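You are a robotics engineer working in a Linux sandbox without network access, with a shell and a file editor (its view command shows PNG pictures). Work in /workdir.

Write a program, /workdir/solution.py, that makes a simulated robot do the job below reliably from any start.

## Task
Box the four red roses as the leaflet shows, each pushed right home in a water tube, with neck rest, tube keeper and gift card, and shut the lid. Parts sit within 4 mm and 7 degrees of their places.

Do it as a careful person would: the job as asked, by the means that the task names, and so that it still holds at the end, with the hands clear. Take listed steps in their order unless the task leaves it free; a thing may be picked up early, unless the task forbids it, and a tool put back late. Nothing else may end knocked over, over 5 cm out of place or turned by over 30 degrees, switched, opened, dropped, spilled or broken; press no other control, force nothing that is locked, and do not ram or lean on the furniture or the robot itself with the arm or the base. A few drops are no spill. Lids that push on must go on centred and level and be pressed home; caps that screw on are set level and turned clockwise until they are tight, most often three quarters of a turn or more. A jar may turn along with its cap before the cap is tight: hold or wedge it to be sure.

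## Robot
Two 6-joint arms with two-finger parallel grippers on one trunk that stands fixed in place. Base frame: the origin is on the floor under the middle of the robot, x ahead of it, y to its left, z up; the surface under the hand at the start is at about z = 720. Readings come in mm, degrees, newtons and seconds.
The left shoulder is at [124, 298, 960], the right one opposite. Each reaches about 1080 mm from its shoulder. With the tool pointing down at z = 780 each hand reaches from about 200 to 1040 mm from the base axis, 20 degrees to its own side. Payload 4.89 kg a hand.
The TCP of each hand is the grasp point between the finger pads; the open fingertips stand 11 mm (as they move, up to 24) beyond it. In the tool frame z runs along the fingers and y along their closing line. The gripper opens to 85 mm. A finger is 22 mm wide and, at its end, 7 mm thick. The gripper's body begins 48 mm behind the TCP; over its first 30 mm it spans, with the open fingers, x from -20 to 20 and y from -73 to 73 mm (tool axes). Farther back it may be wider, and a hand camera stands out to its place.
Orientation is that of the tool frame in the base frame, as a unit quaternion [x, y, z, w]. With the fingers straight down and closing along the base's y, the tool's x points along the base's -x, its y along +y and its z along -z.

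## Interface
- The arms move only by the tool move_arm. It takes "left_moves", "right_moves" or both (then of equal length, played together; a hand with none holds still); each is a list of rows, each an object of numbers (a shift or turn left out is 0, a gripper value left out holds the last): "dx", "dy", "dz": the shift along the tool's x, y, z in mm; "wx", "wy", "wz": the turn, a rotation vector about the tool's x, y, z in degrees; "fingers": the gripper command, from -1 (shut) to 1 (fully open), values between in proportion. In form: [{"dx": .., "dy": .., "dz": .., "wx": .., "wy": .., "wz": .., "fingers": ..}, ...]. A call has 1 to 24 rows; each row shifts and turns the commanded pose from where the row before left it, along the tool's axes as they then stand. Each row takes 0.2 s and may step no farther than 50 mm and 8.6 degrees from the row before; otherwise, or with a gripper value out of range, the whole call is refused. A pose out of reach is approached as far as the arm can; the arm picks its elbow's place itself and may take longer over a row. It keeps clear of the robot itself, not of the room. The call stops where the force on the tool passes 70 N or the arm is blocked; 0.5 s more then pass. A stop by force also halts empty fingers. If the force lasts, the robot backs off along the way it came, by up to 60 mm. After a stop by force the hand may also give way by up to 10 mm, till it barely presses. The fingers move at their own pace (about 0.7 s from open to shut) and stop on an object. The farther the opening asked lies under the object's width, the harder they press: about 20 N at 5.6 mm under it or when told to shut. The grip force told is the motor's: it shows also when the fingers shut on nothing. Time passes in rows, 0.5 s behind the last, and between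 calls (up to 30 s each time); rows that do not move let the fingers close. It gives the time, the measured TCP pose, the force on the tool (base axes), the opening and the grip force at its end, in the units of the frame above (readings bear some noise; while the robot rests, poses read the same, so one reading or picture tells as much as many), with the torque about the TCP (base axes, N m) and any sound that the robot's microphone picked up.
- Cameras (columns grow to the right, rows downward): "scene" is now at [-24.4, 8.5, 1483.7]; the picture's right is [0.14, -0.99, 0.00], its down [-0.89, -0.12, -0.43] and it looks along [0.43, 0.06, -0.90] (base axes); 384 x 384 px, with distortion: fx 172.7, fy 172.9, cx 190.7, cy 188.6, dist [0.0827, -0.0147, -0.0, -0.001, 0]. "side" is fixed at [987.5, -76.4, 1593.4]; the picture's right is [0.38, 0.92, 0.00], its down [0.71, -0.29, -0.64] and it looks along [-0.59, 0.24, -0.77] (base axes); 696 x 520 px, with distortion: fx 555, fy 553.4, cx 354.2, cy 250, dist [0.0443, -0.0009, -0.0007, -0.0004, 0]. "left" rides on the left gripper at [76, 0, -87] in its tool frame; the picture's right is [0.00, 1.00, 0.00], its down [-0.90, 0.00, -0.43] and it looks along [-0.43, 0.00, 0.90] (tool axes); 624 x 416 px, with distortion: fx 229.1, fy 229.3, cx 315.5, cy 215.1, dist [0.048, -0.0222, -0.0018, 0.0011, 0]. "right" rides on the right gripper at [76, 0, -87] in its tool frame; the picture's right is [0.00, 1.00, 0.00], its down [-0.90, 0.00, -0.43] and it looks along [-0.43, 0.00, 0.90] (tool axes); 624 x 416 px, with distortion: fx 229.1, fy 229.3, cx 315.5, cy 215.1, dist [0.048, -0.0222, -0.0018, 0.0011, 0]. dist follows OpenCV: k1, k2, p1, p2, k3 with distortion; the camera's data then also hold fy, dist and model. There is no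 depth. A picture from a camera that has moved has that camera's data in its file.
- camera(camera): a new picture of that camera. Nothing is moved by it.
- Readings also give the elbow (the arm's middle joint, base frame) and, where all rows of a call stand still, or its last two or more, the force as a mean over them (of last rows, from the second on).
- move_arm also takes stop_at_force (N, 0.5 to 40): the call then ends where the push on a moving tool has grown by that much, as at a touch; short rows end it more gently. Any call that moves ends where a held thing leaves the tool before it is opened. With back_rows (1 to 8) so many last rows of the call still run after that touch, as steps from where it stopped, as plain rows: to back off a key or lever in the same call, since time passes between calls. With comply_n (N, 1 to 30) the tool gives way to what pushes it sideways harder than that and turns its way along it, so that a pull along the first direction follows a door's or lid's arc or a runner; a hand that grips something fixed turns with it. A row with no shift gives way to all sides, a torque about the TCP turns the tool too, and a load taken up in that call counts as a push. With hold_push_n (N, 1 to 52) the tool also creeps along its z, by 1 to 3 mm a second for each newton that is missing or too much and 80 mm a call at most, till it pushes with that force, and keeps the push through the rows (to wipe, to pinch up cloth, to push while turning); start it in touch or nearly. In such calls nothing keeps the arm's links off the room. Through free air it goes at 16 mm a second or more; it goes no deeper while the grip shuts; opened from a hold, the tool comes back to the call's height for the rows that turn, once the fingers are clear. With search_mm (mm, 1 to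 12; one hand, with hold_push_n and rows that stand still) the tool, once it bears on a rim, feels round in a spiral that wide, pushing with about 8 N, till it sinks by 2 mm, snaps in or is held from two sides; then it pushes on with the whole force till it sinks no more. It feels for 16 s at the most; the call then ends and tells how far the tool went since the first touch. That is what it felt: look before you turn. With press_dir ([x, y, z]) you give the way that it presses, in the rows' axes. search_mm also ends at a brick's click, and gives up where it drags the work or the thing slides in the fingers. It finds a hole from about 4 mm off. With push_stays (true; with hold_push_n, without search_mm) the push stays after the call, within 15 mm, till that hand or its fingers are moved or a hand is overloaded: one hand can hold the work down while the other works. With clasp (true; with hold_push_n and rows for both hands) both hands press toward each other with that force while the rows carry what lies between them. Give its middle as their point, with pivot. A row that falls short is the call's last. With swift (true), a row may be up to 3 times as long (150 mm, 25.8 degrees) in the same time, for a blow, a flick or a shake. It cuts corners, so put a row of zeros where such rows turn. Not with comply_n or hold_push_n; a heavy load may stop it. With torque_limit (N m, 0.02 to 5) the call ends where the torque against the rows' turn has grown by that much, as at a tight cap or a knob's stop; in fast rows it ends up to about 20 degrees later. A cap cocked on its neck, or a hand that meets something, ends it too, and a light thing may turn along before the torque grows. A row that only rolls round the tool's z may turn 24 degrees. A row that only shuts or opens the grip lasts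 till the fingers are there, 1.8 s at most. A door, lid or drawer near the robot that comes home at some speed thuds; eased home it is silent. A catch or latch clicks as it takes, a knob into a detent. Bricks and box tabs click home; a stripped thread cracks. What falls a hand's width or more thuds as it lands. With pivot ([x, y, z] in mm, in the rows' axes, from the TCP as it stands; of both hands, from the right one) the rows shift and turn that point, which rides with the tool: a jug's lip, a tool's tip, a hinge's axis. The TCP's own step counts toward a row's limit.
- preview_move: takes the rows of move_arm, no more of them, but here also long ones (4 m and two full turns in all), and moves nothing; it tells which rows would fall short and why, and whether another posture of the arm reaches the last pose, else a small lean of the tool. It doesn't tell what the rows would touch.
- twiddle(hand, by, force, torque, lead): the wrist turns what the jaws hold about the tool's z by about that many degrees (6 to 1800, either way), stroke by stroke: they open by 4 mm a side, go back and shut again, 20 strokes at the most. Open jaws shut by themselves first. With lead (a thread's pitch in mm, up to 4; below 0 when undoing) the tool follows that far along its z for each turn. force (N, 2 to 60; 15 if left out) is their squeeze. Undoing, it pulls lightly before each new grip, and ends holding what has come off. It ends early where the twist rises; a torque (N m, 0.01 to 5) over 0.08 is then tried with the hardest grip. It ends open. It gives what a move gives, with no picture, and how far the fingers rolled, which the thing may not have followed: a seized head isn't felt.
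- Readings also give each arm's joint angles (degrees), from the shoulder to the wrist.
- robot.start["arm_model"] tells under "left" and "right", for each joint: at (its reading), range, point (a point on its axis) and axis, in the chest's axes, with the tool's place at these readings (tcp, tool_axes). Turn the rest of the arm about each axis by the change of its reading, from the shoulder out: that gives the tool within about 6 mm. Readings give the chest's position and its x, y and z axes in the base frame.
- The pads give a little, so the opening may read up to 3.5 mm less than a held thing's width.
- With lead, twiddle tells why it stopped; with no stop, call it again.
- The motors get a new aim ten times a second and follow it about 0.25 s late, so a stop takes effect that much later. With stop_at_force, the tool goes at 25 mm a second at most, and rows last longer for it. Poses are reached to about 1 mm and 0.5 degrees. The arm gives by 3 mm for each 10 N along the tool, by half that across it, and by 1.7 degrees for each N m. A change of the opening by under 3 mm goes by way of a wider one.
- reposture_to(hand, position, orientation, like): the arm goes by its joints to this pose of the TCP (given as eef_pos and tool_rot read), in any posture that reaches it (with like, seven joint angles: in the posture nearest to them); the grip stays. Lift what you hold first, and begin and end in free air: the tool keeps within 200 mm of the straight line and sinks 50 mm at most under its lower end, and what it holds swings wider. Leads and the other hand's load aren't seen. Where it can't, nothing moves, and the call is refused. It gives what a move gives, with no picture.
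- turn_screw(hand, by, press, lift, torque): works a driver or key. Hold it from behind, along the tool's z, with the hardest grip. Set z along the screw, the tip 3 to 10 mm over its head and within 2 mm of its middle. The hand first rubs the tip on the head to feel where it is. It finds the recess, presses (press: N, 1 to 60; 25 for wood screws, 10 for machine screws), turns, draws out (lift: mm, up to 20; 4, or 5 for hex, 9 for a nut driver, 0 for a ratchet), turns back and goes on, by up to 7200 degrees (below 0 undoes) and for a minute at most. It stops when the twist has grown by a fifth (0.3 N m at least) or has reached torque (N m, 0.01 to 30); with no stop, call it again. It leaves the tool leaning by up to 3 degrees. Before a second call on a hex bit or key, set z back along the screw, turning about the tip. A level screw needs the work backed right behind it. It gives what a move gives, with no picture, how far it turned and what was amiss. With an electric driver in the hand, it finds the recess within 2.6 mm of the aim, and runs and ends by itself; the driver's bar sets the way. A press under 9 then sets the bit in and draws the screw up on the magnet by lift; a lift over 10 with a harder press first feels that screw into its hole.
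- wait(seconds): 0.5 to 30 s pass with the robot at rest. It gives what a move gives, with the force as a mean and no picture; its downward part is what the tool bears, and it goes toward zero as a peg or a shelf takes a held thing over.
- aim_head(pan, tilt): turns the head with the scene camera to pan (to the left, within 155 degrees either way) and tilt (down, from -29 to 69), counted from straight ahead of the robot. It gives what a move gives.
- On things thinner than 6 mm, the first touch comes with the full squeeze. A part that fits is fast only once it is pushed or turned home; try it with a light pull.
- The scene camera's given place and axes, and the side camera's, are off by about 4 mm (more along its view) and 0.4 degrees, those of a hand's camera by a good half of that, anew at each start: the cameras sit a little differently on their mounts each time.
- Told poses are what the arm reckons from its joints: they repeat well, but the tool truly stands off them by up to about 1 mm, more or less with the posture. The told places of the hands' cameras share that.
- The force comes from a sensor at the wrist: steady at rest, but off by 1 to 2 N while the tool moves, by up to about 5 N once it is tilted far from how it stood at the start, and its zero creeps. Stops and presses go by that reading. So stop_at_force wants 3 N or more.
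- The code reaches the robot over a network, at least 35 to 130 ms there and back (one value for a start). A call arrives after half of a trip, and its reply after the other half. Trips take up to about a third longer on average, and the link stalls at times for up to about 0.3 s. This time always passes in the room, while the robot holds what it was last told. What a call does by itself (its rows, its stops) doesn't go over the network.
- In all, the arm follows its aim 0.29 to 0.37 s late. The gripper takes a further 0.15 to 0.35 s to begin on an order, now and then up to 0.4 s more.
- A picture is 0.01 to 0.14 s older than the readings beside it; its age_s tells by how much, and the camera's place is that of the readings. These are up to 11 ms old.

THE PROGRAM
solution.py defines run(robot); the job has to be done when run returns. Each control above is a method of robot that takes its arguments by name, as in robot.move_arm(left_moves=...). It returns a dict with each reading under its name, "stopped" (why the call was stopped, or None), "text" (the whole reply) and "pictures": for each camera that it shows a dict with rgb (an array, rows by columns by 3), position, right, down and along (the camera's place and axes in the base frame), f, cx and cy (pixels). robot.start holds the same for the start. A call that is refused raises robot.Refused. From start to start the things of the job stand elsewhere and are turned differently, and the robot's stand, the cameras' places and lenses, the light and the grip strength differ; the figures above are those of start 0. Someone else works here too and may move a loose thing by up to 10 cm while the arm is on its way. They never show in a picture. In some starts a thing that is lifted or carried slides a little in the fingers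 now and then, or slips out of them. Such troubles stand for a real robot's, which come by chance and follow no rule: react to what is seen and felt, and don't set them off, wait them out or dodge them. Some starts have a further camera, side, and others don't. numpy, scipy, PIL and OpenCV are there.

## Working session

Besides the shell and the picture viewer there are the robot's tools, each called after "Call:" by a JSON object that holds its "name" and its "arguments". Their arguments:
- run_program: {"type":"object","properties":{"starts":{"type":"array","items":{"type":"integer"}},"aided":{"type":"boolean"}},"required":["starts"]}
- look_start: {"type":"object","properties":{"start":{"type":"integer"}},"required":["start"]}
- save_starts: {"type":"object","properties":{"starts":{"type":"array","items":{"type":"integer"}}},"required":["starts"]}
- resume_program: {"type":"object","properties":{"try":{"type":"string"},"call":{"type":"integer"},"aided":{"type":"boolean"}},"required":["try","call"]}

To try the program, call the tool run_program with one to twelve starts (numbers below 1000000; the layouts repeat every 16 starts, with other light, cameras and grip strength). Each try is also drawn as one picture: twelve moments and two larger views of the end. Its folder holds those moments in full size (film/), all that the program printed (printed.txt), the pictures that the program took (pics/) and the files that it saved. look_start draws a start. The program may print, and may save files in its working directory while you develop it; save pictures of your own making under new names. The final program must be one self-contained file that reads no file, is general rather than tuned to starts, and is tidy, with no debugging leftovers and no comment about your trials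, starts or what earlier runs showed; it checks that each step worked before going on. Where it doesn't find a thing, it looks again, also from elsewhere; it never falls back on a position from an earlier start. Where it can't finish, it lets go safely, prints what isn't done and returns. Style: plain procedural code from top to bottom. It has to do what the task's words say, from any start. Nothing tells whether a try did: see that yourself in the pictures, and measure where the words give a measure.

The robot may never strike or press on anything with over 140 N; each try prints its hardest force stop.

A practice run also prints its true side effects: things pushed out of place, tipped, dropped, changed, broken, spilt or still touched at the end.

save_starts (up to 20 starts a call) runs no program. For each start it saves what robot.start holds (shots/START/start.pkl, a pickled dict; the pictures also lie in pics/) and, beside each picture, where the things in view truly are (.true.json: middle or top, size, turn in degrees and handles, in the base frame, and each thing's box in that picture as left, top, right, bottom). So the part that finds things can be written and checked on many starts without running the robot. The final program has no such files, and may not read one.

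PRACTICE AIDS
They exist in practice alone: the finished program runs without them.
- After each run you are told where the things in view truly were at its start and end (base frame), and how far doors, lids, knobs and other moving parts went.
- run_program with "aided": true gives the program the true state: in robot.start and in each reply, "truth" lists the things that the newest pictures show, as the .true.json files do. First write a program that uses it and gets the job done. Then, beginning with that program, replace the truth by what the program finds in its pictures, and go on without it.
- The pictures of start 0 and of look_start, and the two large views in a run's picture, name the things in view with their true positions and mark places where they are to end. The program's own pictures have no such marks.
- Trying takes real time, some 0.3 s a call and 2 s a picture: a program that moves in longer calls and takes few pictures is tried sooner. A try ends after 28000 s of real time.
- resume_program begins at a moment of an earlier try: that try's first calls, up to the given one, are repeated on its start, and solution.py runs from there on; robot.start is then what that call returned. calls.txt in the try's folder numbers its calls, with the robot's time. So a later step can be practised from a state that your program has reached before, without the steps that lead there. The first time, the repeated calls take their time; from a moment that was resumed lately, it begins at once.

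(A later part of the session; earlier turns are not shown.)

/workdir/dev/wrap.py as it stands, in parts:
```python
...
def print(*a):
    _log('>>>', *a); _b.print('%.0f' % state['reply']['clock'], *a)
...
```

Call:
{"name": "run_program", "arguments": {"starts": [100000,100001,100002,100003,100004,100005,100006,100007,100008,100009,100010,100011]}}

```text
start 100000: the program ran to its end; ended at 845 s after 612 calls; force stops 0; side effects: none; picture: runs/039_start100000/film.png
truly, at the start (base frame, mm): long rose box middle [368.0, 111.0, 752.0], turned -91.0 degrees; neck rest middle [187.0, 182.0, 745.0], turned -99.0 degrees; tube keeper middle [222.0, 177.0, 753.0], turned -99.0 degrees; gift card middle [182.0, 23.0, 753.0], turned -81.0 degrees; water tube middle [264.0, 358.0, 766.0], turned -83.0 degrees; water tube middle [310.0, 363.0, 766.0], turned -83.0 degrees; water tube middle [356.0, 368.0, 766.0], turned -83.0 degrees; water tube middle [401.0, 373.0, 766.0], turned -83.0 degrees; long red rose middle [332.0, -114.0, 733.0], turned 0.0 degrees; short red rose middle [297.0, -157.0, 734.0], turned 0.0 degrees; long red rose middle [332.0, -200.0, 733.0], turned 0.0 degrees; short red rose middle [297.0, -243.0, 734.0], turned 0.0 degrees; tube rack middle [333.0, 366.0, 738.0], turned -83.0 degrees; satin reel middle [830.0, 355.0, 733.0], turned -180.0 degrees; rose box lid middle [486.0, 109.0, 863.0], turned to 112.0 degrees (shut 0.0, open 112.0); rose box leaflet middle [638.0, 80.0, 853.0], turned -95.0 degrees
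truly, at the end (base frame, mm): long rose box middle [368.0, 111.0, 752.0], turned -91.0 degrees; neck rest middle [368.0, 99.0, 743.0], turned 179.0 degrees; tube keeper middle [372.0, 256.0, 751.0], turned 178.0 degrees; gift card middle [292.0, 156.0, 751.0], turned -91.0 degrees; water tube middle [422.0, 249.0, 750.0], turned 179.0 degrees; water tube middle [389.0, 250.0, 752.0], turned 179.0 degrees; water tube middle [354.0, 251.0, 750.0], turned 179.0 degrees; water tube middle [321.0, 251.0, 752.0], turned 179.0 degrees; long red rose middle [317.0, 110.0, 750.0], turned 174.0 degrees; short red rose middle [352.0, 146.0, 750.0], turned 0.0 degrees; long red rose middle [385.0, 109.0, 750.0], turned 39.0 degrees; short red rose middle [419.0, 144.0, 750.0], turned -1.0 degrees; rose box lid middle [367.0, 111.0, 786.0], turned to -0.0 degrees (shut 0.0, open 112.0); slotted block middle [229.0, 178.0, 729.0], turned -99.0 degrees; card holder middle [208.0, 23.0, 728.0], turned -81.0 degrees; tube rack middle [332.0, 365.0, 738.0], turned -83.0 degrees
truly, parts that move: rose box lid turns from 0 (shut) to 112 (open) degrees: 112 at the start, -0 to 112 on the way, -0 at the end
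rose 1: it has slid in the fingers.
rose 4: it has slid in the fingers.
The roses are boxed and the lid is shut.

start 100001: the program ran to its end; ended at 620 s after 434 calls; force stops 0; side effects: none; picture: runs/039_start100001/film.png
truly, at the start (base frame, mm): long rose box middle [374.0, -19.0, 752.0], turned -91.0 degrees; neck rest middle [205.0, 29.0, 745.0], turned -78.0 degrees; tube keeper middle [240.0, 37.0, 753.0], turned -78.0 degrees; gift card middle [225.0, -107.0, 753.0], turned -112.0 degrees; water tube middle [258.0, 212.0, 766.0], turned -85.0 degrees; water tube middle [303.0, 217.0, 766.0], turned -85.0 degrees; water tube middle [349.0, 221.0, 766.0], turned -85.0 degrees; water tube middle [395.0, 225.0, 766.0], turned -85.0 degrees; long red rose middle [332.0, -264.0, 733.0], turned 0.0 degrees; short red rose middle [297.0, -307.0, 734.0], turned 0.0 degrees; long red rose middle [332.0, -350.0, 733.0], turned 0.0 degrees; short red rose middle [296.0, -393.0, 734.0], turned 0.0 degrees; rose box lid middle [491.0, -21.0, 863.0], turned to 112.0 degrees (shut 0.0, open 112.0); rose box leaflet middle [627.0, -140.0, 853.0], turned -88.0 degrees; satin reel middle [830.0, 205.0, 733.0], turned 180.0 degrees; satin reel middle [818.0, 115.0, 733.0], turned 180.0 degrees
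truly, at the end (base frame, mm): long rose box middle [373.0, -19.0, 752.0], turned -91.0 degrees; neck rest middle [374.0, -31.0, 743.0], turned 179.0 degrees; tube keeper middle [375.0, 127.0, 751.0], turned 179.0 degrees; gift card middle [295.0, 26.0, 751.0], turned -91.0 degrees; water tube middle [428.0, 119.0, 750.0], turned 179.0 degrees; water tube middle [394.0, 119.0, 752.0], turned 179.0 degrees; water tube middle [358.0, 121.0, 750.0], turned 179.0 degrees; water tube middle [326.0, 121.0, 752.0], turned 179.0 degrees; long red rose middle [390.0, -22.0, 750.0], turned 22.0 degrees; short red rose middle [356.0, 15.0, 750.0], turned -1.0 degrees; long red rose middle [322.0, -19.0, 750.0], turned 175.0 degrees; short red rose middle [426.0, 14.0, 750.0], turned -1.0 degrees; rose box lid middle [372.0, -19.0, 786.0], turned to -0.0 degrees (shut 0.0, open 112.0); slotted block middle [228.0, 34.0, 729.0], turned -78.0 degrees; card holder middle [228.0, -109.0, 728.0], turned -112.0 degrees; tube rack middle [326.0, 220.0, 738.0], turned -84.0 degrees
truly, parts that move: rose box lid turns from 0 (shut) to 112 (open) degrees: 112 at the start, -0 to 112 on the way, -0 at the end
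The roses are boxed and the lid is shut.

start 100002: the program ran to its end; ended at 565 s after 388 calls; force stops 0; side effects: none; picture: runs/039_start100002/film.png
truly, at the start (base frame, mm): long rose box middle [528.0, 11.0, 752.0], turned -88.0 degrees; neck rest middle [324.0, 166.0, 745.0], turned -101.0 degrees; tube keeper middle [359.0, 159.0, 753.0], turned -101.0 degrees; gift card middle [318.0, -49.0, 753.0], turned -96.0 degrees; water tube middle [443.0, 270.0, 766.0], turned -98.0 degrees; water tube middle [488.0, 264.0, 766.0], turned -98.0 degrees; water tube middle [534.0, 257.0, 766.0], turned -98.0 degrees; water tube middle [580.0, 251.0, 766.0], turned -98.0 degrees; long red rose middle [482.0, -214.0, 733.0], turned 0.0 degrees; short red rose middle [447.0, -257.0, 734.0], turned 0.0 degrees; long red rose middle [482.0, -300.0, 733.0], turned 0.0 degrees; short red rose middle [446.0, -343.0, 734.0], turned 0.0 degrees; tube rack middle [511.0, 260.0, 738.0], turned -98.0 degrees; rose box lid middle [646.0, 15.0, 863.0], turned to 112.0 degrees (shut 0.0, open 112.0); rose box leaflet middle [793.0, -121.0, 853.0], turned -92.0 degrees; slotted block middle [341.0, 163.0, 729.0], turned -101.0 degrees
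truly, at the end (base frame, mm): long rose box middle [527.0, 11.0, 752.0], turned -88.0 degrees; neck rest middle [527.0, -1.0, 743.0], turned -178.0 degrees; tube keeper middle [523.0, 157.0, 751.0], turned -178.0 degrees; gift card middle [448.0, 51.0, 751.0], turned -88.0 degrees; water tube middle [574.0, 152.0, 750.0], turned -178.0 degrees; water tube middle [540.0, 151.0, 752.0], turned -178.0 degrees; water tube middle [506.0, 149.0, 750.0], turned -178.0 degrees; water tube middle [473.0, 149.0, 752.0], turned -178.0 degrees; long red rose middle [476.0, 8.0, 750.0], turned 178.0 degrees; short red rose middle [510.0, 43.0, 750.0], turned 3.0 degrees; long red rose middle [544.0, 10.0, 750.0], turned 49.0 degrees; short red rose middle [577.0, 46.0, 750.0], turned 2.0 degrees; rose box lid middle [526.0, 11.0, 786.0], turned to -0.0 degrees (shut 0.0, open 112.0); card holder middle [321.0, -50.0, 728.0], turned -96.0 degrees; slotted block middle [341.0, 163.0, 729.0], turned -101.0 degrees; tube rack middle [511.0, 260.0, 738.0], turned -98.0 degrees
truly, parts that move: rose box lid turns from 0 (shut) to 112 (open) degrees: 112 at the start, -0 to 112 on the way, -0 at the end
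The roses are boxed and the lid is shut.

start 100003: the program ran to its end; ended at 607 s after 401 calls; force stops 0; side effects: none; picture: runs/039_start100003/film.png
truly, at the start (base frame, mm): long rose box middle [394.0, 71.0, 752.0], turned -89.0 degrees; neck rest middle [220.0, 155.0, 745.0], turned -81.0 degrees; tube keeper middle [256.0, 161.0, 753.0], turned -81.0 degrees; gift card middle [258.0, -34.0, 753.0], turned -102.0 degrees; water tube middle [349.0, 307.0, 766.0], turned -85.0 degrees; water tube middle [395.0, 312.0, 766.0], turned -85.0 degrees; water tube middle [441.0, 316.0, 766.0], turned -85.0 degrees; water tube middle [486.0, 320.0, 766.0], turned -85.0 degrees; long red rose middle [382.0, -164.0, 733.0], turned 0.0 degrees; short red rose middle [347.0, -207.0, 734.0], turned 0.0 degrees; long red rose middle [382.0, -250.0, 733.0], turned 0.0 degrees; short red rose middle [347.0, -293.0, 734.0], turned 0.0 degrees; rose box lid middle [512.0, 72.0, 863.0], turned to 112.0 degrees (shut 0.0, open 112.0); rose box leaflet middle [715.0, 11.0, 853.0], turned -89.0 degrees; tube rack middle [418.0, 314.0, 738.0], turned -85.0 degrees; satin reel middle [880.0, 305.0, 733.0], turned 180.0 degrees
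truly, at the end (base frame, mm): long rose box middle [393.0, 70.0, 752.0], turned -89.0 degrees; neck rest middle [393.0, 59.0, 743.0], turned -179.0 degrees; tube keeper middle [391.0, 216.0, 751.0], turned -179.0 degrees; gift card middle [314.0, 111.0, 751.0], turned -89.0 degrees; water tube middle [443.0, 210.0, 750.0], turned -179.0 degrees; water tube middle [408.0, 210.0, 752.0], turned -179.0 degrees; water tube middle [373.0, 209.0, 750.0], turned -179.0 degrees; water tube middle [341.0, 208.0, 752.0], turned -179.0 degrees; long red rose middle [342.0, 68.0, 750.0], turned 177.0 degrees; short red rose middle [375.0, 104.0, 750.0], turned 1.0 degrees; long red rose middle [410.0, 69.0, 750.0], turned 20.0 degrees; short red rose middle [444.0, 104.0, 750.0], turned 1.0 degrees; rose box lid middle [392.0, 70.0, 786.0], turned to -0.0 degrees (shut 0.0, open 112.0); slotted block middle [238.0, 158.0, 729.0], turned -81.0 degrees; card holder middle [262.0, -35.0, 728.0], turned -102.0 degrees; tube rack middle [417.0, 313.0, 738.0], turned -85.0 degrees
truly, parts that move: rose box lid turns from 0 (shut) to 112 (open) degrees: 112 at the start, -0 to 112 on the way, -0 at the end
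The roses are boxed and the lid is shut.

start 100004: the program ran to its end; ended at 911 s after 612 calls; force stops 0; side effects: none; picture: runs/039_start100004/film.png
truly, at the start (base frame, mm): long rose box middle [516.0, -84.0, 752.0], turned -93.0 degrees; neck rest middle [337.0, 3.0, 745.0], turned -94.0 degrees; tube keeper middle [373.0, 0.0, 753.0], turned -94.0 degrees; gift card middle [326.0, -205.0, 753.0], turned -85.0 degrees; water tube middle [287.0, 156.0, 766.0], turned -85.0 degrees; water tube middle [333.0, 160.0, 766.0], turned -85.0 degrees; water tube middle [379.0, 165.0, 766.0], turned -85.0 degrees; water tube middle [425.0, 169.0, 766.0], turned -85.0 degrees; long red rose middle [432.0, -314.0, 733.0], turned 0.0 degrees; short red rose middle [397.0, -357.0, 734.0], turned 0.0 degrees; long red rose middle [432.0, -400.0, 733.0], turned 0.0 degrees; short red rose middle [397.0, -443.0, 734.0], turned 0.0 degrees; rose box lid middle [634.0, -90.0, 863.0], turned to 112.0 degrees (shut 0.0, open 112.0); rose box leaflet middle [732.0, -185.0, 853.0], turned -90.0 degrees; tube rack middle [356.0, 163.0, 738.0], turned -85.0 degrees; slotted block middle [355.0, 1.0, 729.0], turned -94.0 degrees
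truly, at the end (base frame, mm): long rose box middle [516.0, -83.0, 752.0], turned -93.0 degrees; neck rest middle [516.0, -95.0, 743.0], turned 177.0 degrees; tube keeper middle [523.0, 62.0, 751.0], turned 178.0 degrees; gift card middle [439.0, -37.0, 751.0], turned -93.0 degrees; water tube middle [574.0, 54.0, 750.0], turned 178.0 degrees; water tube middle [541.0, 55.0, 752.0], turned 178.0 degrees; water tube middle [505.0, 56.0, 750.0], turned 178.0 degrees; water tube middle [472.0, 58.0, 752.0], turned 178.0 degrees; long red rose middle [466.0, -82.0, 750.0], turned 174.0 degrees; short red rose middle [501.0, -49.0, 750.0], turned -2.0 degrees; long red rose middle [534.0, -86.0, 750.0], turned 20.0 degrees; short red rose middle [570.0, -52.0, 750.0], turned -2.0 degrees; rose box lid middle [515.0, -83.0, 786.0], turned to -0.0 degrees (shut 0.0, open 112.0); slotted block middle [355.0, 1.0, 729.0], turned -94.0 degrees; card holder middle [344.0, -203.0, 728.0], turned -85.0 degrees; tube rack middle [358.0, 164.0, 738.0], turned -85.0 degrees
truly, parts that move: rose box lid turns from 0 (shut) to 112 (open) degrees: 112 at the start, -0 to 112 on the way, -0 at the end
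gift card: it slipped out of the fingers.
gift card: it has moved.
rose 1: it has slid in the fingers.
The roses are boxed and the lid is shut.

start 100005: the program ran to its end; ended at 607 s after 407 calls; force stops 0; side effects: none; picture: runs/039_start100005/film.png
truly, at the start (base frame, mm): long rose box middle [401.0, 111.0, 752.0], turned -90.0 degrees; neck rest middle [235.0, 224.0, 745.0], turned -87.0 degrees; tube keeper middle [271.0, 225.0, 753.0], turned -87.0 degrees; gift card middle [241.0, -31.0, 753.0], turned -97.0 degrees; water tube middle [328.0, 352.0, 766.0], turned -88.0 degrees; water tube middle [374.0, 354.0, 766.0], turned -88.0 degrees; water tube middle [420.0, 355.0, 766.0], turned -88.0 degrees; water tube middle [466.0, 357.0, 766.0], turned -88.0 degrees; long red rose middle [382.0, -114.0, 733.0], turned 0.0 degrees; short red rose middle [347.0, -157.0, 734.0], turned 0.0 degrees; long red rose middle [382.0, -200.0, 733.0], turned 0.0 degrees; short red rose middle [347.0, -243.0, 734.0], turned 0.0 degrees; rose box lid middle [518.0, 112.0, 863.0], turned to 112.0 degrees (shut 0.0, open 112.0); rose box leaflet middle [616.0, 180.0, 853.0], turned -91.0 degrees; tube rack middle [397.0, 355.0, 738.0], turned -88.0 degrees; satin reel middle [880.0, 355.0, 733.0], turned 180.0 degrees
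truly, at the end (base frame, mm): long rose box middle [400.0, 111.0, 752.0], turned -90.0 degrees; neck rest middle [401.0, 99.0, 743.0], turned 180.0 degrees; tube keeper middle [400.0, 256.0, 751.0], turned -180.0 degrees; gift card middle [322.0, 153.0, 751.0], turned -90.0 degrees; water tube middle [451.0, 249.0, 750.0], turned -180.0 degrees; water tube middle [418.0, 250.0, 752.0], turned -180.0 degrees; water tube middle [384.0, 251.0, 750.0], turned -180.0 degrees; water tube middle [350.0, 249.0, 752.0], turned -180.0 degrees; long red rose middle [349.0, 109.0, 750.0], turned 176.0 degrees; short red rose middle [384.0, 145.0, 750.0], turned 164.0 degrees; long red rose middle [418.0, 110.0, 750.0], turned 23.0 degrees; short red rose middle [452.0, 144.0, 750.0], turned 0.0 degrees; rose box lid middle [399.0, 111.0, 786.0], turned to -0.0 degrees (shut 0.0, open 112.0); slotted block middle [253.0, 224.0, 729.0], turned -87.0 degrees; card holder middle [243.0, -32.0, 728.0], turned -97.0 degrees; tube rack middle [397.0, 355.0, 738.0], turned -88.0 degrees
truly, parts that move: rose box lid turns from 0 (shut) to 112 (open) degrees: 112 at the start, -0 to 112 on the way, -0 at the end
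The roses are boxed and the lid is shut.

start 100006: the program ran to its end; ended at 609 s after 423 calls; force stops 0; side effects: none; picture: runs/039_start100006/film.png
truly, at the start (base frame, mm): long rose box middle [413.0, 109.0, 752.0], turned -91.0 degrees; neck rest middle [183.0, 238.0, 745.0], turned -91.0 degrees; tube keeper middle [219.0, 237.0, 753.0], turned -91.0 degrees; gift card middle [266.0, 88.0, 753.0], turned -98.0 degrees; water tube middle [291.0, 348.0, 766.0], turned -87.0 degrees; water tube middle [337.0, 350.0, 766.0], turned -87.0 degrees; water tube middle [383.0, 353.0, 766.0], turned -87.0 degrees; water tube middle [429.0, 356.0, 766.0], turned -87.0 degrees; long red rose middle [332.0, -114.0, 733.0], turned 0.0 degrees; short red rose middle [297.0, -157.0, 734.0], turned 0.0 degrees; long red rose middle [332.0, -200.0, 733.0], turned 0.0 degrees; short red rose middle [297.0, -243.0, 734.0], turned 0.0 degrees; rose box leaflet middle [659.0, -21.0, 853.0], turned -87.0 degrees; rose box lid middle [530.0, 107.0, 863.0], turned to 112.0 degrees (shut 0.0, open 112.0); tube rack middle [360.0, 352.0, 738.0], turned -87.0 degrees
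truly, at the end (base frame, mm): long rose box middle [413.0, 109.0, 752.0], turned -91.0 degrees; neck rest middle [413.0, 98.0, 743.0], turned 179.0 degrees; tube keeper middle [415.0, 255.0, 751.0], turned 179.0 degrees; gift card middle [335.0, 152.0, 751.0], turned -91.0 degrees; water tube middle [467.0, 248.0, 750.0], turned 179.0 degrees; water tube middle [432.0, 248.0, 752.0], turned 180.0 degrees; water tube middle [398.0, 249.0, 750.0], turned 179.0 degrees; water tube middle [365.0, 248.0, 752.0], turned 179.0 degrees; long red rose middle [362.0, 108.0, 750.0], turned 175.0 degrees; short red rose middle [396.0, 143.0, 750.0], turned -1.0 degrees; long red rose middle [430.0, 108.0, 750.0], turned 39.0 degrees; short red rose middle [465.0, 143.0, 750.0], turned -1.0 degrees; rose box lid middle [412.0, 109.0, 786.0], turned to -0.0 degrees (shut 0.0, open 112.0); card holder middle [269.0, 87.0, 728.0], turned -97.0 degrees; slotted block middle [229.0, 237.0, 729.0], turned -91.0 degrees; tube rack middle [360.0, 351.0, 738.0], turned -87.0 degrees
truly, parts that move: rose box lid turns from 0 (shut) to 112 (open) degrees: 112 at the start, -0 to 112 on the way, -0 at the end
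The roses are boxed and the lid is shut.

start 100007: the program ran to its end; ended at 592 s after 397 calls; force stops 0; side effects: none; picture: runs/039_start100007/film.png
truly, at the start (base frame, mm): long rose box middle [461.0, 58.0, 752.0], turned -90.0 degrees; neck rest middle [273.0, 115.0, 745.0], turned -95.0 degrees; tube keeper middle [308.0, 112.0, 753.0], turned -95.0 degrees; gift card middle [303.0, -31.0, 753.0], turned -105.0 degrees; water tube middle [361.0, 304.0, 766.0], turned -85.0 degrees; water tube middle [407.0, 307.0, 766.0], turned -85.0 degrees; water tube middle [453.0, 311.0, 766.0], turned -85.0 degrees; water tube middle [499.0, 314.0, 766.0], turned -85.0 degrees; long red rose middle [382.0, -164.0, 733.0], turned 0.0 degrees; short red rose middle [347.0, -207.0, 734.0], turned 0.0 degrees; long red rose middle [382.0, -250.0, 733.0], turned 0.0 degrees; short red rose middle [347.0, -293.0, 734.0], turned 0.0 degrees; rose box lid middle [578.0, 59.0, 863.0], turned to 112.0 degrees (shut 0.0, open 112.0); rose box leaflet middle [706.0, 70.0, 853.0], turned -86.0 degrees; card holder middle [307.0, -32.0, 728.0], turned -105.0 degrees; tube rack middle [430.0, 309.0, 738.0], turned -85.0 degrees
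truly, at the end (base frame, mm): long rose box middle [460.0, 58.0, 752.0], turned -90.0 degrees; neck rest middle [461.0, 47.0, 743.0], turned -180.0 degrees; tube keeper middle [461.0, 203.0, 751.0], turned -180.0 degrees; gift card middle [381.0, 101.0, 751.0], turned -90.0 degrees; water tube middle [512.0, 197.0, 750.0], turned -180.0 degrees; water tube middle [478.0, 197.0, 752.0], turned -180.0 degrees; water tube middle [443.0, 196.0, 750.0], turned -179.0 degrees; water tube middle [410.0, 196.0, 752.0], turned -179.0 degrees; long red rose middle [410.0, 56.0, 750.0], turned 176.0 degrees; short red rose middle [444.0, 91.0, 750.0], turned 2.0 degrees; long red rose middle [478.0, 56.0, 750.0], turned 17.0 degrees; short red rose middle [512.0, 92.0, 750.0], turned 0.0 degrees; rose box lid middle [459.0, 58.0, 786.0], turned to -0.0 degrees (shut 0.0, open 112.0); slotted block middle [290.0, 114.0, 729.0], turned -95.0 degrees; card holder middle [307.0, -31.0, 728.0], turned -105.0 degrees; tube rack middle [430.0, 309.0, 738.0], turned -86.0 degrees
truly, parts that move: rose box lid turns from 0 (shut) to 112 (open) degrees: 112 at the start, -0 to 112 on the way, -0 at the end
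The roses are boxed and the lid is shut.

start 100008: the program ran to its end; ended at 598 s after 404 calls; force stops 0; side effects: none; picture: runs/039_start100008/film.png
truly, at the start (base frame, mm): long rose box middle [486.0, 22.0, 752.0], turned -91.0 degrees; neck rest middle [309.0, 150.0, 745.0], turned -76.0 degrees; tube keeper middle [343.0, 159.0, 753.0], turned -76.0 degrees; gift card middle [287.0, -98.0, 753.0], turned -96.0 degrees; water tube middle [394.0, 264.0, 758.0], turned -133.0 degrees; water tube middle [479.0, 269.0, 766.0], turned -84.0 degrees; water tube middle [525.0, 274.0, 766.0], turned -84.0 degrees; water tube middle [570.0, 278.0, 766.0], turned -84.0 degrees; long red rose middle [432.0, -214.0, 733.0], turned 0.0 degrees; short red rose middle [397.0, -257.0, 734.0], turned 0.0 degrees; long red rose middle [432.0, -300.0, 733.0], turned 0.0 degrees; short red rose middle [396.0, -343.0, 734.0], turned 0.0 degrees; rose box lid middle [603.0, 19.0, 863.0], turned to 112.0 degrees (shut 0.0, open 112.0); tube rack middle [502.0, 271.0, 738.0], turned -84.0 degrees; rose box leaflet middle [735.0, 25.0, 853.0], turned -88.0 degrees; satin reel middle [930.0, 255.0, 733.0], turned 180.0 degrees
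truly, at the end (base frame, mm): long rose box middle [485.0, 21.0, 752.0], turned -91.0 degrees; neck rest middle [485.0, 9.0, 743.0], turned 179.0 degrees; tube keeper middle [489.0, 166.0, 751.0], turned 179.0 degrees; gift card middle [407.0, 65.0, 751.0], turned -91.0 degrees; water tube middle [540.0, 156.0, 750.0], turned 179.0 degrees; water tube middle [506.0, 157.0, 752.0], turned 179.0 degrees; water tube middle [470.0, 157.0, 750.0], turned 179.0 degrees; water tube middle [439.0, 159.0, 752.0], turned 179.0 degrees; long red rose middle [435.0, 19.0, 750.0], turned 175.0 degrees; short red rose middle [469.0, 52.0, 750.0], turned -1.0 degrees; long red rose middle [503.0, 17.0, 750.0], turned 28.0 degrees; short red rose middle [538.0, 50.0, 750.0], turned -1.0 degrees; rose box lid middle [484.0, 21.0, 786.0], turned to -0.0 degrees (shut 0.0, open 112.0); slotted block middle [326.0, 154.0, 729.0], turned -76.0 degrees; card holder middle [289.0, -98.0, 728.0], turned -96.0 degrees; tube rack middle [502.0, 271.0, 738.0], turned -84.0 degrees
truly, parts that move: rose box lid turns from 0 (shut) to 112 (open) degrees: 112 at the start, -0 to 112 on the way, -0 at the end
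The roses are boxed and the lid is shut.

start 100009: the program ran to its end; ended at 578 s after 399 calls; force stops 0; side effects: none; picture: runs/039_start100009/film.png
truly, at the start (base frame, mm): long rose box middle [446.0, 21.0, 752.0], turned -94.0 degrees; neck rest middle [252.0, 192.0, 745.0], turned -91.0 degrees; tube keeper middle [288.0, 192.0, 753.0], turned -91.0 degrees; gift card middle [246.0, -77.0, 753.0], turned -108.0 degrees; water tube middle [351.0, 257.0, 766.0], turned -85.0 degrees; water tube middle [397.0, 261.0, 766.0], turned -85.0 degrees; water tube middle [443.0, 265.0, 766.0], turned -85.0 degrees; water tube middle [528.0, 250.0, 758.0], turned -158.0 degrees; long red rose middle [382.0, -214.0, 733.0], turned 0.0 degrees; short red rose middle [347.0, -257.0, 734.0], turned 0.0 degrees; long red rose middle [382.0, -300.0, 733.0], turned 0.0 degrees; short red rose middle [346.0, -343.0, 734.0], turned 0.0 degrees; rose box lid middle [563.0, 12.0, 863.0], turned to 112.0 degrees (shut 0.0, open 112.0); rose box leaflet middle [697.0, -58.0, 853.0], turned -87.0 degrees; satin reel middle [880.0, 255.0, 733.0], turned 180.0 degrees; satin reel middle [868.0, 165.0, 733.0], turned 180.0 degrees
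truly, at the end (base frame, mm): long rose box middle [445.0, 21.0, 752.0], turned -94.0 degrees; neck rest middle [445.0, 9.0, 743.0], turned 176.0 degrees; tube keeper middle [456.0, 166.0, 751.0], turned 176.0 degrees; gift card middle [369.0, 68.0, 751.0], turned -94.0 degrees; water tube middle [508.0, 153.0, 750.0], turned 176.0 degrees; water tube middle [474.0, 157.0, 752.0], turned 176.0 degrees; water tube middle [438.0, 159.0, 750.0], turned 176.0 degrees; water tube middle [406.0, 163.0, 752.0], turned -7.0 degrees; long red rose middle [395.0, 22.0, 750.0], turned 170.0 degrees; short red rose middle [431.0, 54.0, 750.0], turned -4.0 degrees; long red rose middle [464.0, 17.0, 750.0], turned 10.0 degrees; short red rose middle [500.0, 48.0, 750.0], turned -4.0 degrees; rose box lid middle [444.0, 21.0, 786.0], turned to -0.0 degrees (shut 0.0, open 112.0); card holder middle [248.0, -77.0, 728.0], turned -108.0 degrees; slotted block middle [270.0, 192.0, 729.0], turned -91.0 degrees; tube rack middle [421.0, 262.0, 738.0], turned -85.0 degrees
truly, parts that move: rose box lid turns from 0 (shut) to 112 (open) degrees: 112 at the start, -0 to 112 on the way, -0 at the end
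The roses are boxed and the lid is shut.

start 100010: the program ran to its end; ended at 1151 s after 727 calls; force stops 0; side effects: none; picture: runs/039_start100010/film.png
truly, at the start (base frame, mm): long rose box middle [571.0, 23.0, 752.0], turned -92.0 degrees; neck rest middle [394.0, 115.0, 745.0], turned -84.0 degrees; tube keeper middle [429.0, 119.0, 753.0], turned -84.0 degrees; gift card middle [314.0, -95.0, 753.0], turned -87.0 degrees; water tube middle [431.0, 257.0, 766.0], turned -83.0 degrees; water tube middle [477.0, 263.0, 766.0], turned -83.0 degrees; water tube middle [522.0, 268.0, 766.0], turned -83.0 degrees; water tube middle [568.0, 274.0, 766.0], turned -83.0 degrees; long red rose middle [482.0, -214.0, 733.0], turned 0.0 degrees; short red rose middle [447.0, -257.0, 734.0], turned 0.0 degrees; long red rose middle [482.0, -300.0, 733.0], turned 0.0 degrees; short red rose middle [446.0, -343.0, 734.0], turned 0.0 degrees; rose box lid middle [688.0, 18.0, 863.0], turned to 112.0 degrees (shut 0.0, open 112.0); tube rack middle [499.0, 266.0, 738.0], turned -83.0 degrees; rose box leaflet middle [796.0, 10.0, 853.0], turned -96.0 degrees; slotted block middle [411.0, 117.0, 729.0], turned -84.0 degrees
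truly, at the end (base frame, mm): long rose box middle [570.0, 23.0, 752.0], turned -92.0 degrees; neck rest middle [571.0, 11.0, 743.0], turned 177.0 degrees; tube keeper middle [577.0, 168.0, 751.0], turned 177.0 degrees; gift card middle [493.0, 68.0, 751.0], turned -92.0 degrees; water tube middle [628.0, 160.0, 751.0], turned 177.0 degrees; water tube middle [593.0, 161.0, 752.0], turned 178.0 degrees; water tube middle [560.0, 162.0, 750.0], turned 178.0 degrees; water tube middle [526.0, 164.0, 752.0], turned 178.0 degrees; long red rose middle [520.0, 24.0, 750.0], turned 174.0 degrees; short red rose middle [556.0, 57.0, 750.0], turned -3.0 degrees; long red rose middle [587.0, 20.0, 750.0], turned 119.0 degrees; short red rose middle [623.0, 54.0, 750.0], turned -2.0 degrees; rose box lid middle [569.0, 23.0, 786.0], turned to -0.0 degrees (shut 0.0, open 112.0); slotted block middle [413.0, 117.0, 729.0], turned -85.0 degrees; card holder middle [317.0, -95.0, 728.0], turned -86.0 degrees; tube rack middle [493.0, 261.0, 738.0], turned -84.0 degrees
truly, parts that move: rose box lid turns from 0 (shut) to 112 (open) degrees: 112 at the start, -0 to 112 on the way, -0 at the end
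rose 3: it has slid in the fingers.
rose 3: it slipped out of the fingers.
rose 4: it has slid in the fingers.
rose 4: it slipped out of the fingers.
rose 4: it has slid in the fingers.
The roses are boxed and the lid is shut.

start 100011: the program ran to its end; ended at 576 s after 402 calls; force stops 0; side effects: none; picture: runs/039_start100011/film.png
truly, at the start (base frame, mm): long rose box middle [510.0, 18.0, 752.0], turned -90.0 degrees; neck rest middle [337.0, 132.0, 745.0], turned -96.0 degrees; tube keeper middle [373.0, 128.0, 753.0], turned -96.0 degrees; gift card middle [339.0, -116.0, 753.0], turned -117.0 degrees; water tube middle [426.0, 265.0, 766.0], turned -94.0 degrees; water tube middle [472.0, 262.0, 766.0], turned -94.0 degrees; water tube middle [518.0, 259.0, 766.0], turned -94.0 degrees; water tube middle [563.0, 255.0, 766.0], turned -94.0 degrees; long red rose middle [482.0, -214.0, 733.0], turned 0.0 degrees; short red rose middle [447.0, -257.0, 734.0], turned 0.0 degrees; long red rose middle [482.0, -300.0, 733.0], turned 0.0 degrees; short red rose middle [446.0, -343.0, 734.0], turned 0.0 degrees; rose box lid middle [627.0, 18.0, 863.0], turned to 112.0 degrees (shut 0.0, open 112.0); rose box leaflet middle [754.0, 73.0, 853.0], turned -86.0 degrees; tube rack middle [495.0, 260.0, 738.0], turned -94.0 degrees; card holder middle [342.0, -118.0, 728.0], turned -117.0 degrees
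truly, at the end (base frame, mm): long rose box middle [510.0, 18.0, 752.0], turned -90.0 degrees; neck rest middle [511.0, 6.0, 743.0], turned -180.0 degrees; tube keeper middle [510.0, 163.0, 751.0], turned 180.0 degrees; gift card middle [431.0, 62.0, 751.0], turned -91.0 degrees; water tube middle [561.0, 155.0, 750.0], turned -180.0 degrees; water tube middle [528.0, 155.0, 752.0], turned -180.0 degrees; water tube middle [494.0, 157.0, 750.0], turned 180.0 degrees; water tube middle [459.0, 157.0, 752.0], turned -179.0 degrees; long red rose middle [460.0, 16.0, 750.0], turned 177.0 degrees; short red rose middle [494.0, 52.0, 750.0], turned 177.0 degrees; long red rose middle [527.0, 14.0, 750.0], turned 17.0 degrees; short red rose middle [562.0, 49.0, 750.0], turned 0.0 degrees; rose box lid middle [509.0, 18.0, 786.0], turned to -0.0 degrees (shut 0.0, open 112.0); slotted block middle [355.0, 130.0, 729.0], turned -96.0 degrees; card holder middle [341.0, -118.0, 728.0], turned -117.0 degrees; tube rack middle [495.0, 260.0, 738.0], turned -94.0 degrees
truly, parts that move: rose box lid turns from 0 (shut) to 112 (open) degrees: 112 at the start, -0 to 112 on the way, -0 at the end
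The roses are boxed and the lid is shut.
```

```bash
cd /workdir && ls runs/039_start100010 | head; cat src/[a-z]_*.py | cmp - solution.py && echo "solution.py is the clean build"; grep -n "open(\|pickle\|truth\|DEV\|import os\|time\.sleep" solution.py
cat > dev/final_score.py <<'E'
import numpy as np
# box(x,y,yaw) rest keeper card tubes roses, copied from the true end positions of the run
D={
0:((368,111,-91),(368,99),(372,256),(292,156),[(422,249),(389,250),(354,251),(321,251)],[(419,144),(385,109),(352,146),(317,110)]),
1:((373,-19,-91),(374,-31),(375,127),(295,26),[(428,119),(394,119),(358,121),(326,121)],[(426,14),(390,-22),(356,15),(322,-19)]),
2:((527,11,-88),(527,-1),(523,157),(448,51),[(574,152),(540,151),(506,149),(473,149)],[(577,46),(544,10),(510,43),(476,8)]),
3:((393,70,-89),(393,59),(391,216),(314,111),[(443,210),(408,210),(373,209),(341,208)],[(444,104),(410,69),(375,104),(342,68)]),
4:((516,-83,-93),(516,-95),(523,62),(439,-37),[(574,54),(541,55),(505,56),(472,58)],[(570,-52),(534,-86),(501,-49),(466,-82)]),
5:((400,111,-90),(401,99),(400,256),(322,153),[(451,249),(418,250),(384,251),(350,249)],[(452,144),(418,110),(384,145),(349,109)]),
6:((413,109,-91),(413,98),(415,255),(335,152),[(467,248),(432,248),(398,249),(365,248)],[(465,143),(430,108),(396,143),(362,108)]),
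7:((460,58,-90),(461,47),(461,203),(381,101),[(512,197),(478,197),(443,196),(410,196)],[(512,92),(478,56),(444,91),(410,56)]),
8:((485,21,-91),(485,9),(489,166),(407,65),[(540,156),(506,157),(470,157),(439,159)],[(538,50),(503,17),(469,52),(435,19)]),
9:((445,21,-94),(445,9),(456,166),(369,68),[(508,153),(474,157),(438,159),(406,163)],[(500,48),(464,17),(431,54),(395,22)]),
10:((570,23,-92),(571,11),(577,168),(493,68),[(628,160),(593,161),(560,162),(526,164)],[(623,54),(587,20),(556,57),(520,24)]),
11:((510,18,-90),(511,6),(510,163),(431,62),[(561,155),(528,155),(494,157),(459,157)],[(562,49),(527,14),(494,52),(460,16)])}
L=(51,17,-17,-51)
for k,(b,r,ke,c,T,R) in D.items():
    a=np.radians(b[2]);M=np.array([[np.cos(a),-np.sin(a)],[np.sin(a),np.cos(a)]]);f=lambda p:(np.array(p)-b[:2])@M
    n=np.linalg.norm
    print(100000+k,'rest %.1f keeper %.1f card %.1f'%(n(f(r)-(11.8,0)),n(f(ke)-(-145,0)),n(f(c)-(-42.7,-78.7))),
      'tubes',' '.join('%.1f'%n(f(t)-(-138.5,v)) for t,v in zip(T,L)),
      '| stem short of home',' '.join('%.1f'%((f(x)-f(t))[0]-d) for x,t,d in zip(R,T,(106,141,106,141))))
E
python dev/final_score.py
```

```text
calls.txt
film
film.png
pics
printed.txt
solution.py
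solution.py is the clean build
100000 rest 0.3 keeper 1.5 card 2.2 tubes 0.7 1.8 1.4 1.7 | stem short of home -1.0 0.0 -1.0 0.0
100001 rest 1.2 keeper 1.2 card 0.9 tubes 1.6 1.6 1.3 1.7 | stem short of home -1.0 0.0 0.0 -1.0
100002 rest 0.5 keeper 1.5 card 1.1 tubes 1.2 1.3 0.8 2.3 | stem short of home 0.0 0.1 0.1 0.0
100003 rest 0.8 keeper 1.2 card 0.5 tubes 1.6 1.3 1.0 1.5 | stem short of home 0.0 0.0 -1.0 -1.0
100004 rest 0.7 keeper 0.6 card 1.0 tubes 1.4 1.0 1.3 0.3 | stem short of home 0.1 0.2 -0.9 -0.9
100005 rest 1.0 keeper 0.0 card 1.0 tubes 0.5 1.1 1.8 1.1 | stem short of home -1.0 -1.0 0.0 -1.0
100006 rest 0.8 keeper 1.2 card 1.1 tubes 1.5 0.9 1.3 0.7 | stem short of home -1.0 -1.0 0.0 -1.0
100007 rest 1.3 keeper 1.0 card 0.4 tubes 1.1 1.1 0.5 1.1 | stem short of home -1.0 0.0 -1.0 -1.0
100008 rest 0.3 keeper 1.5 card 0.1 tubes 3.0 2.7 2.8 2.9 | stem short of home 0.0 -1.0 -1.0 -1.0
100009 rest 0.9 keeper 1.0 card 1.2 tubes 3.6 2.6 1.4 2.2 | stem short of home -0.7 -0.6 -0.8 0.4
100010 rest 1.4 keeper 1.9 card 0.5 tubes 2.2 1.2 2.2 2.3 | stem short of home 0.1 0.1 -0.9 -0.9
100011 rest 1.0 keeper 0.0 card 1.3 tubes 1.5 1.8 1.1 0.5 | stem short of home 0.0 0.0 -1.0 0.0
```

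View /workdir/runs/039_start100010/film.png

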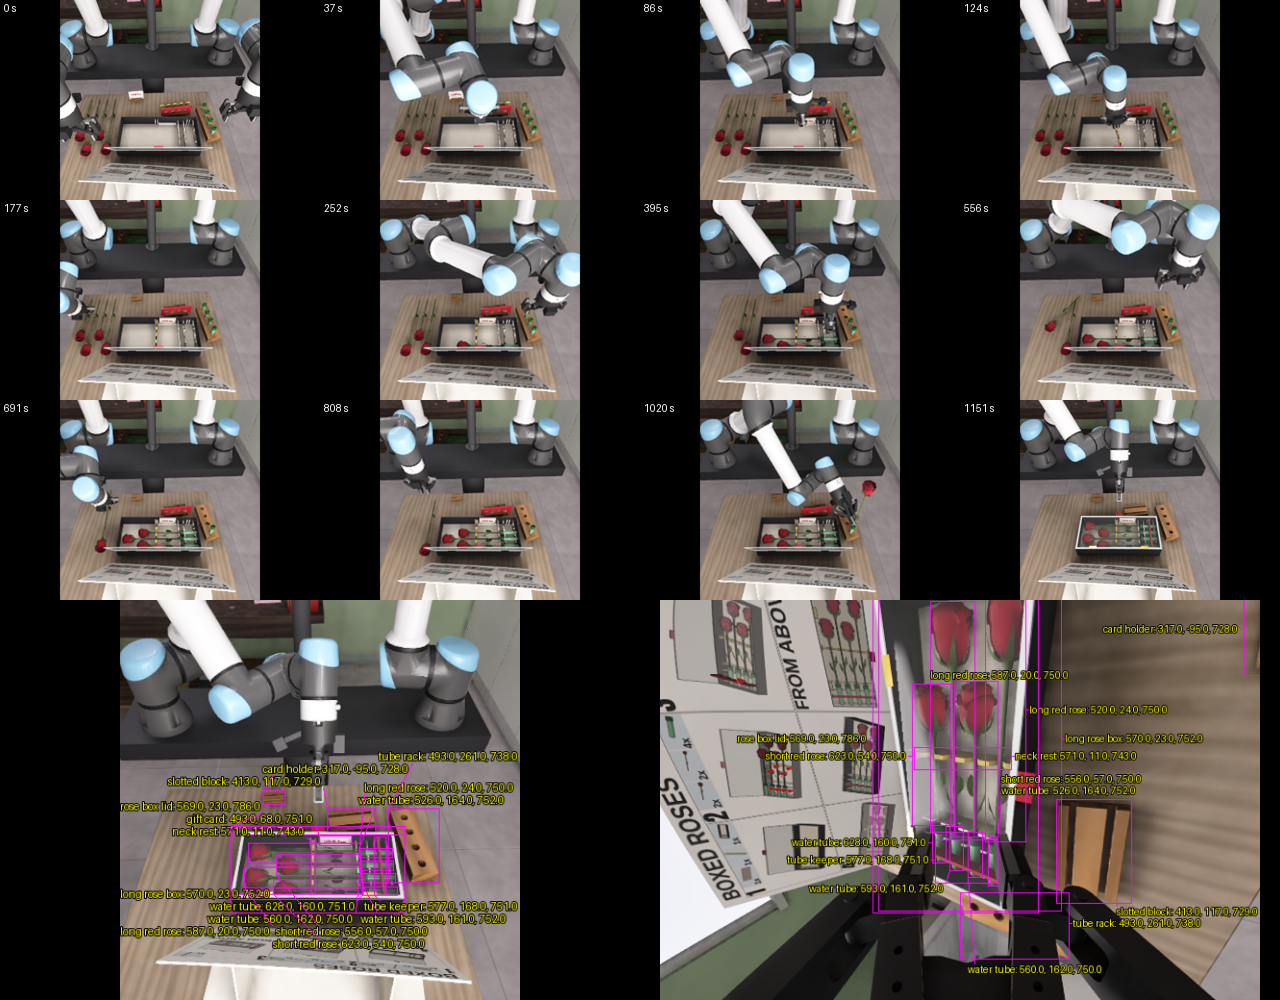

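```bash
cd /workdir && wc -l solution.py && ls -l --time-style=full-iso solution.py && ls -ld --time-style=full-iso runs/039* | head -12 && python3 -c "import ast;ast.parse(open('solution.py').read());print('parses')" && cat src/[a-z]_*.py | diff -q - solution.py; grep -nE "open\(|pickle|truth|imread|imwrite|np\.load|np\.save" solution.py; for d in runs/039*; do echo "== $d"; tail -n 6 $d/printed.txt; done
```

```text
1807 solution.py
-rw-r--r-- 1 agent agent 82762 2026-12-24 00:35:27.657047395 +0000 solution.py
drwxr-xr-x 4 agent agent 4096 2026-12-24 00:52:25.385001690 +0000 runs/039_start100000
drwxr-xr-x 4 agent agent 4096 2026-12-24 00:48:58.597010977 +0000 runs/039_start100001
drwxr-xr-x 4 agent agent 4096 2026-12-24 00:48:40.805011776 +0000 runs/039_start100002
drwxr-xr-x 4 agent agent 4096 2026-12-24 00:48:40.817011775 +0000 runs/039_start100003
drwxr-xr-x 4 agent agent 4096 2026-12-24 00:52:21.733001854 +0000 runs/039_start100004
drwxr-xr-x 4 agent agent 4096 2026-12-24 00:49:06.465010624 +0000 runs/039_start100005
drwxr-xr-x 4 agent agent 4096 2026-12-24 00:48:42.077011719 +0000 runs/039_start100006
drwxr-xr-x 4 agent agent 4096 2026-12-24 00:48:05.413013365 +0000 runs/039_start100007
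drwxr-xr-x 4 agent agent 4096 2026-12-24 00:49:03.037010777 +0000 runs/039_start100008
drwxr-xr-x 4 agent agent 4096 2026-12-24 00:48:48.521011429 +0000 runs/039_start100009
drwxr-xr-x 4 agent agent 4096 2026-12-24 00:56:12.592991487 +0000 runs/039_start100010
drwxr-xr-x 4 agent agent 4096 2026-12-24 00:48:41.845011729 +0000 runs/039_start100011
parses
== runs/039_start100000
rose 1: it has slid in the fingers.
rose 4: it has slid in the fingers.
The roses are boxed and the lid is shut.
== runs/039_start100001
The roses are boxed and the lid is shut.
== runs/039_start100002
The roses are boxed and the lid is shut.
== runs/039_start100003
The roses are boxed and the lid is shut.
== runs/039_start100004
gift card: it slipped out of the fingers.
gift card: it has moved.
rose 1: it has slid in the fingers.
The roses are boxed and the lid is shut.
== runs/039_start100005
The roses are boxed and the lid is shut.
== runs/039_start100006
The roses are boxed and the lid is shut.
== runs/039_start100007
The roses are boxed and the lid is shut.
== runs/039_start100008
The roses are boxed and the lid is shut.
== runs/039_start100009
The roses are boxed and the lid is shut.
== runs/039_start100010
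rose 3: it has slid in the fingers.
rose 3: it slipped out of the fingers.
rose 4: it has slid in the fingers.
rose 4: it slipped out of the fingers.
rose 4: it has slid in the fingers.
The roses are boxed and the lid is shut.
== runs/039_start100011
The roses are boxed and the lid is shut.
```

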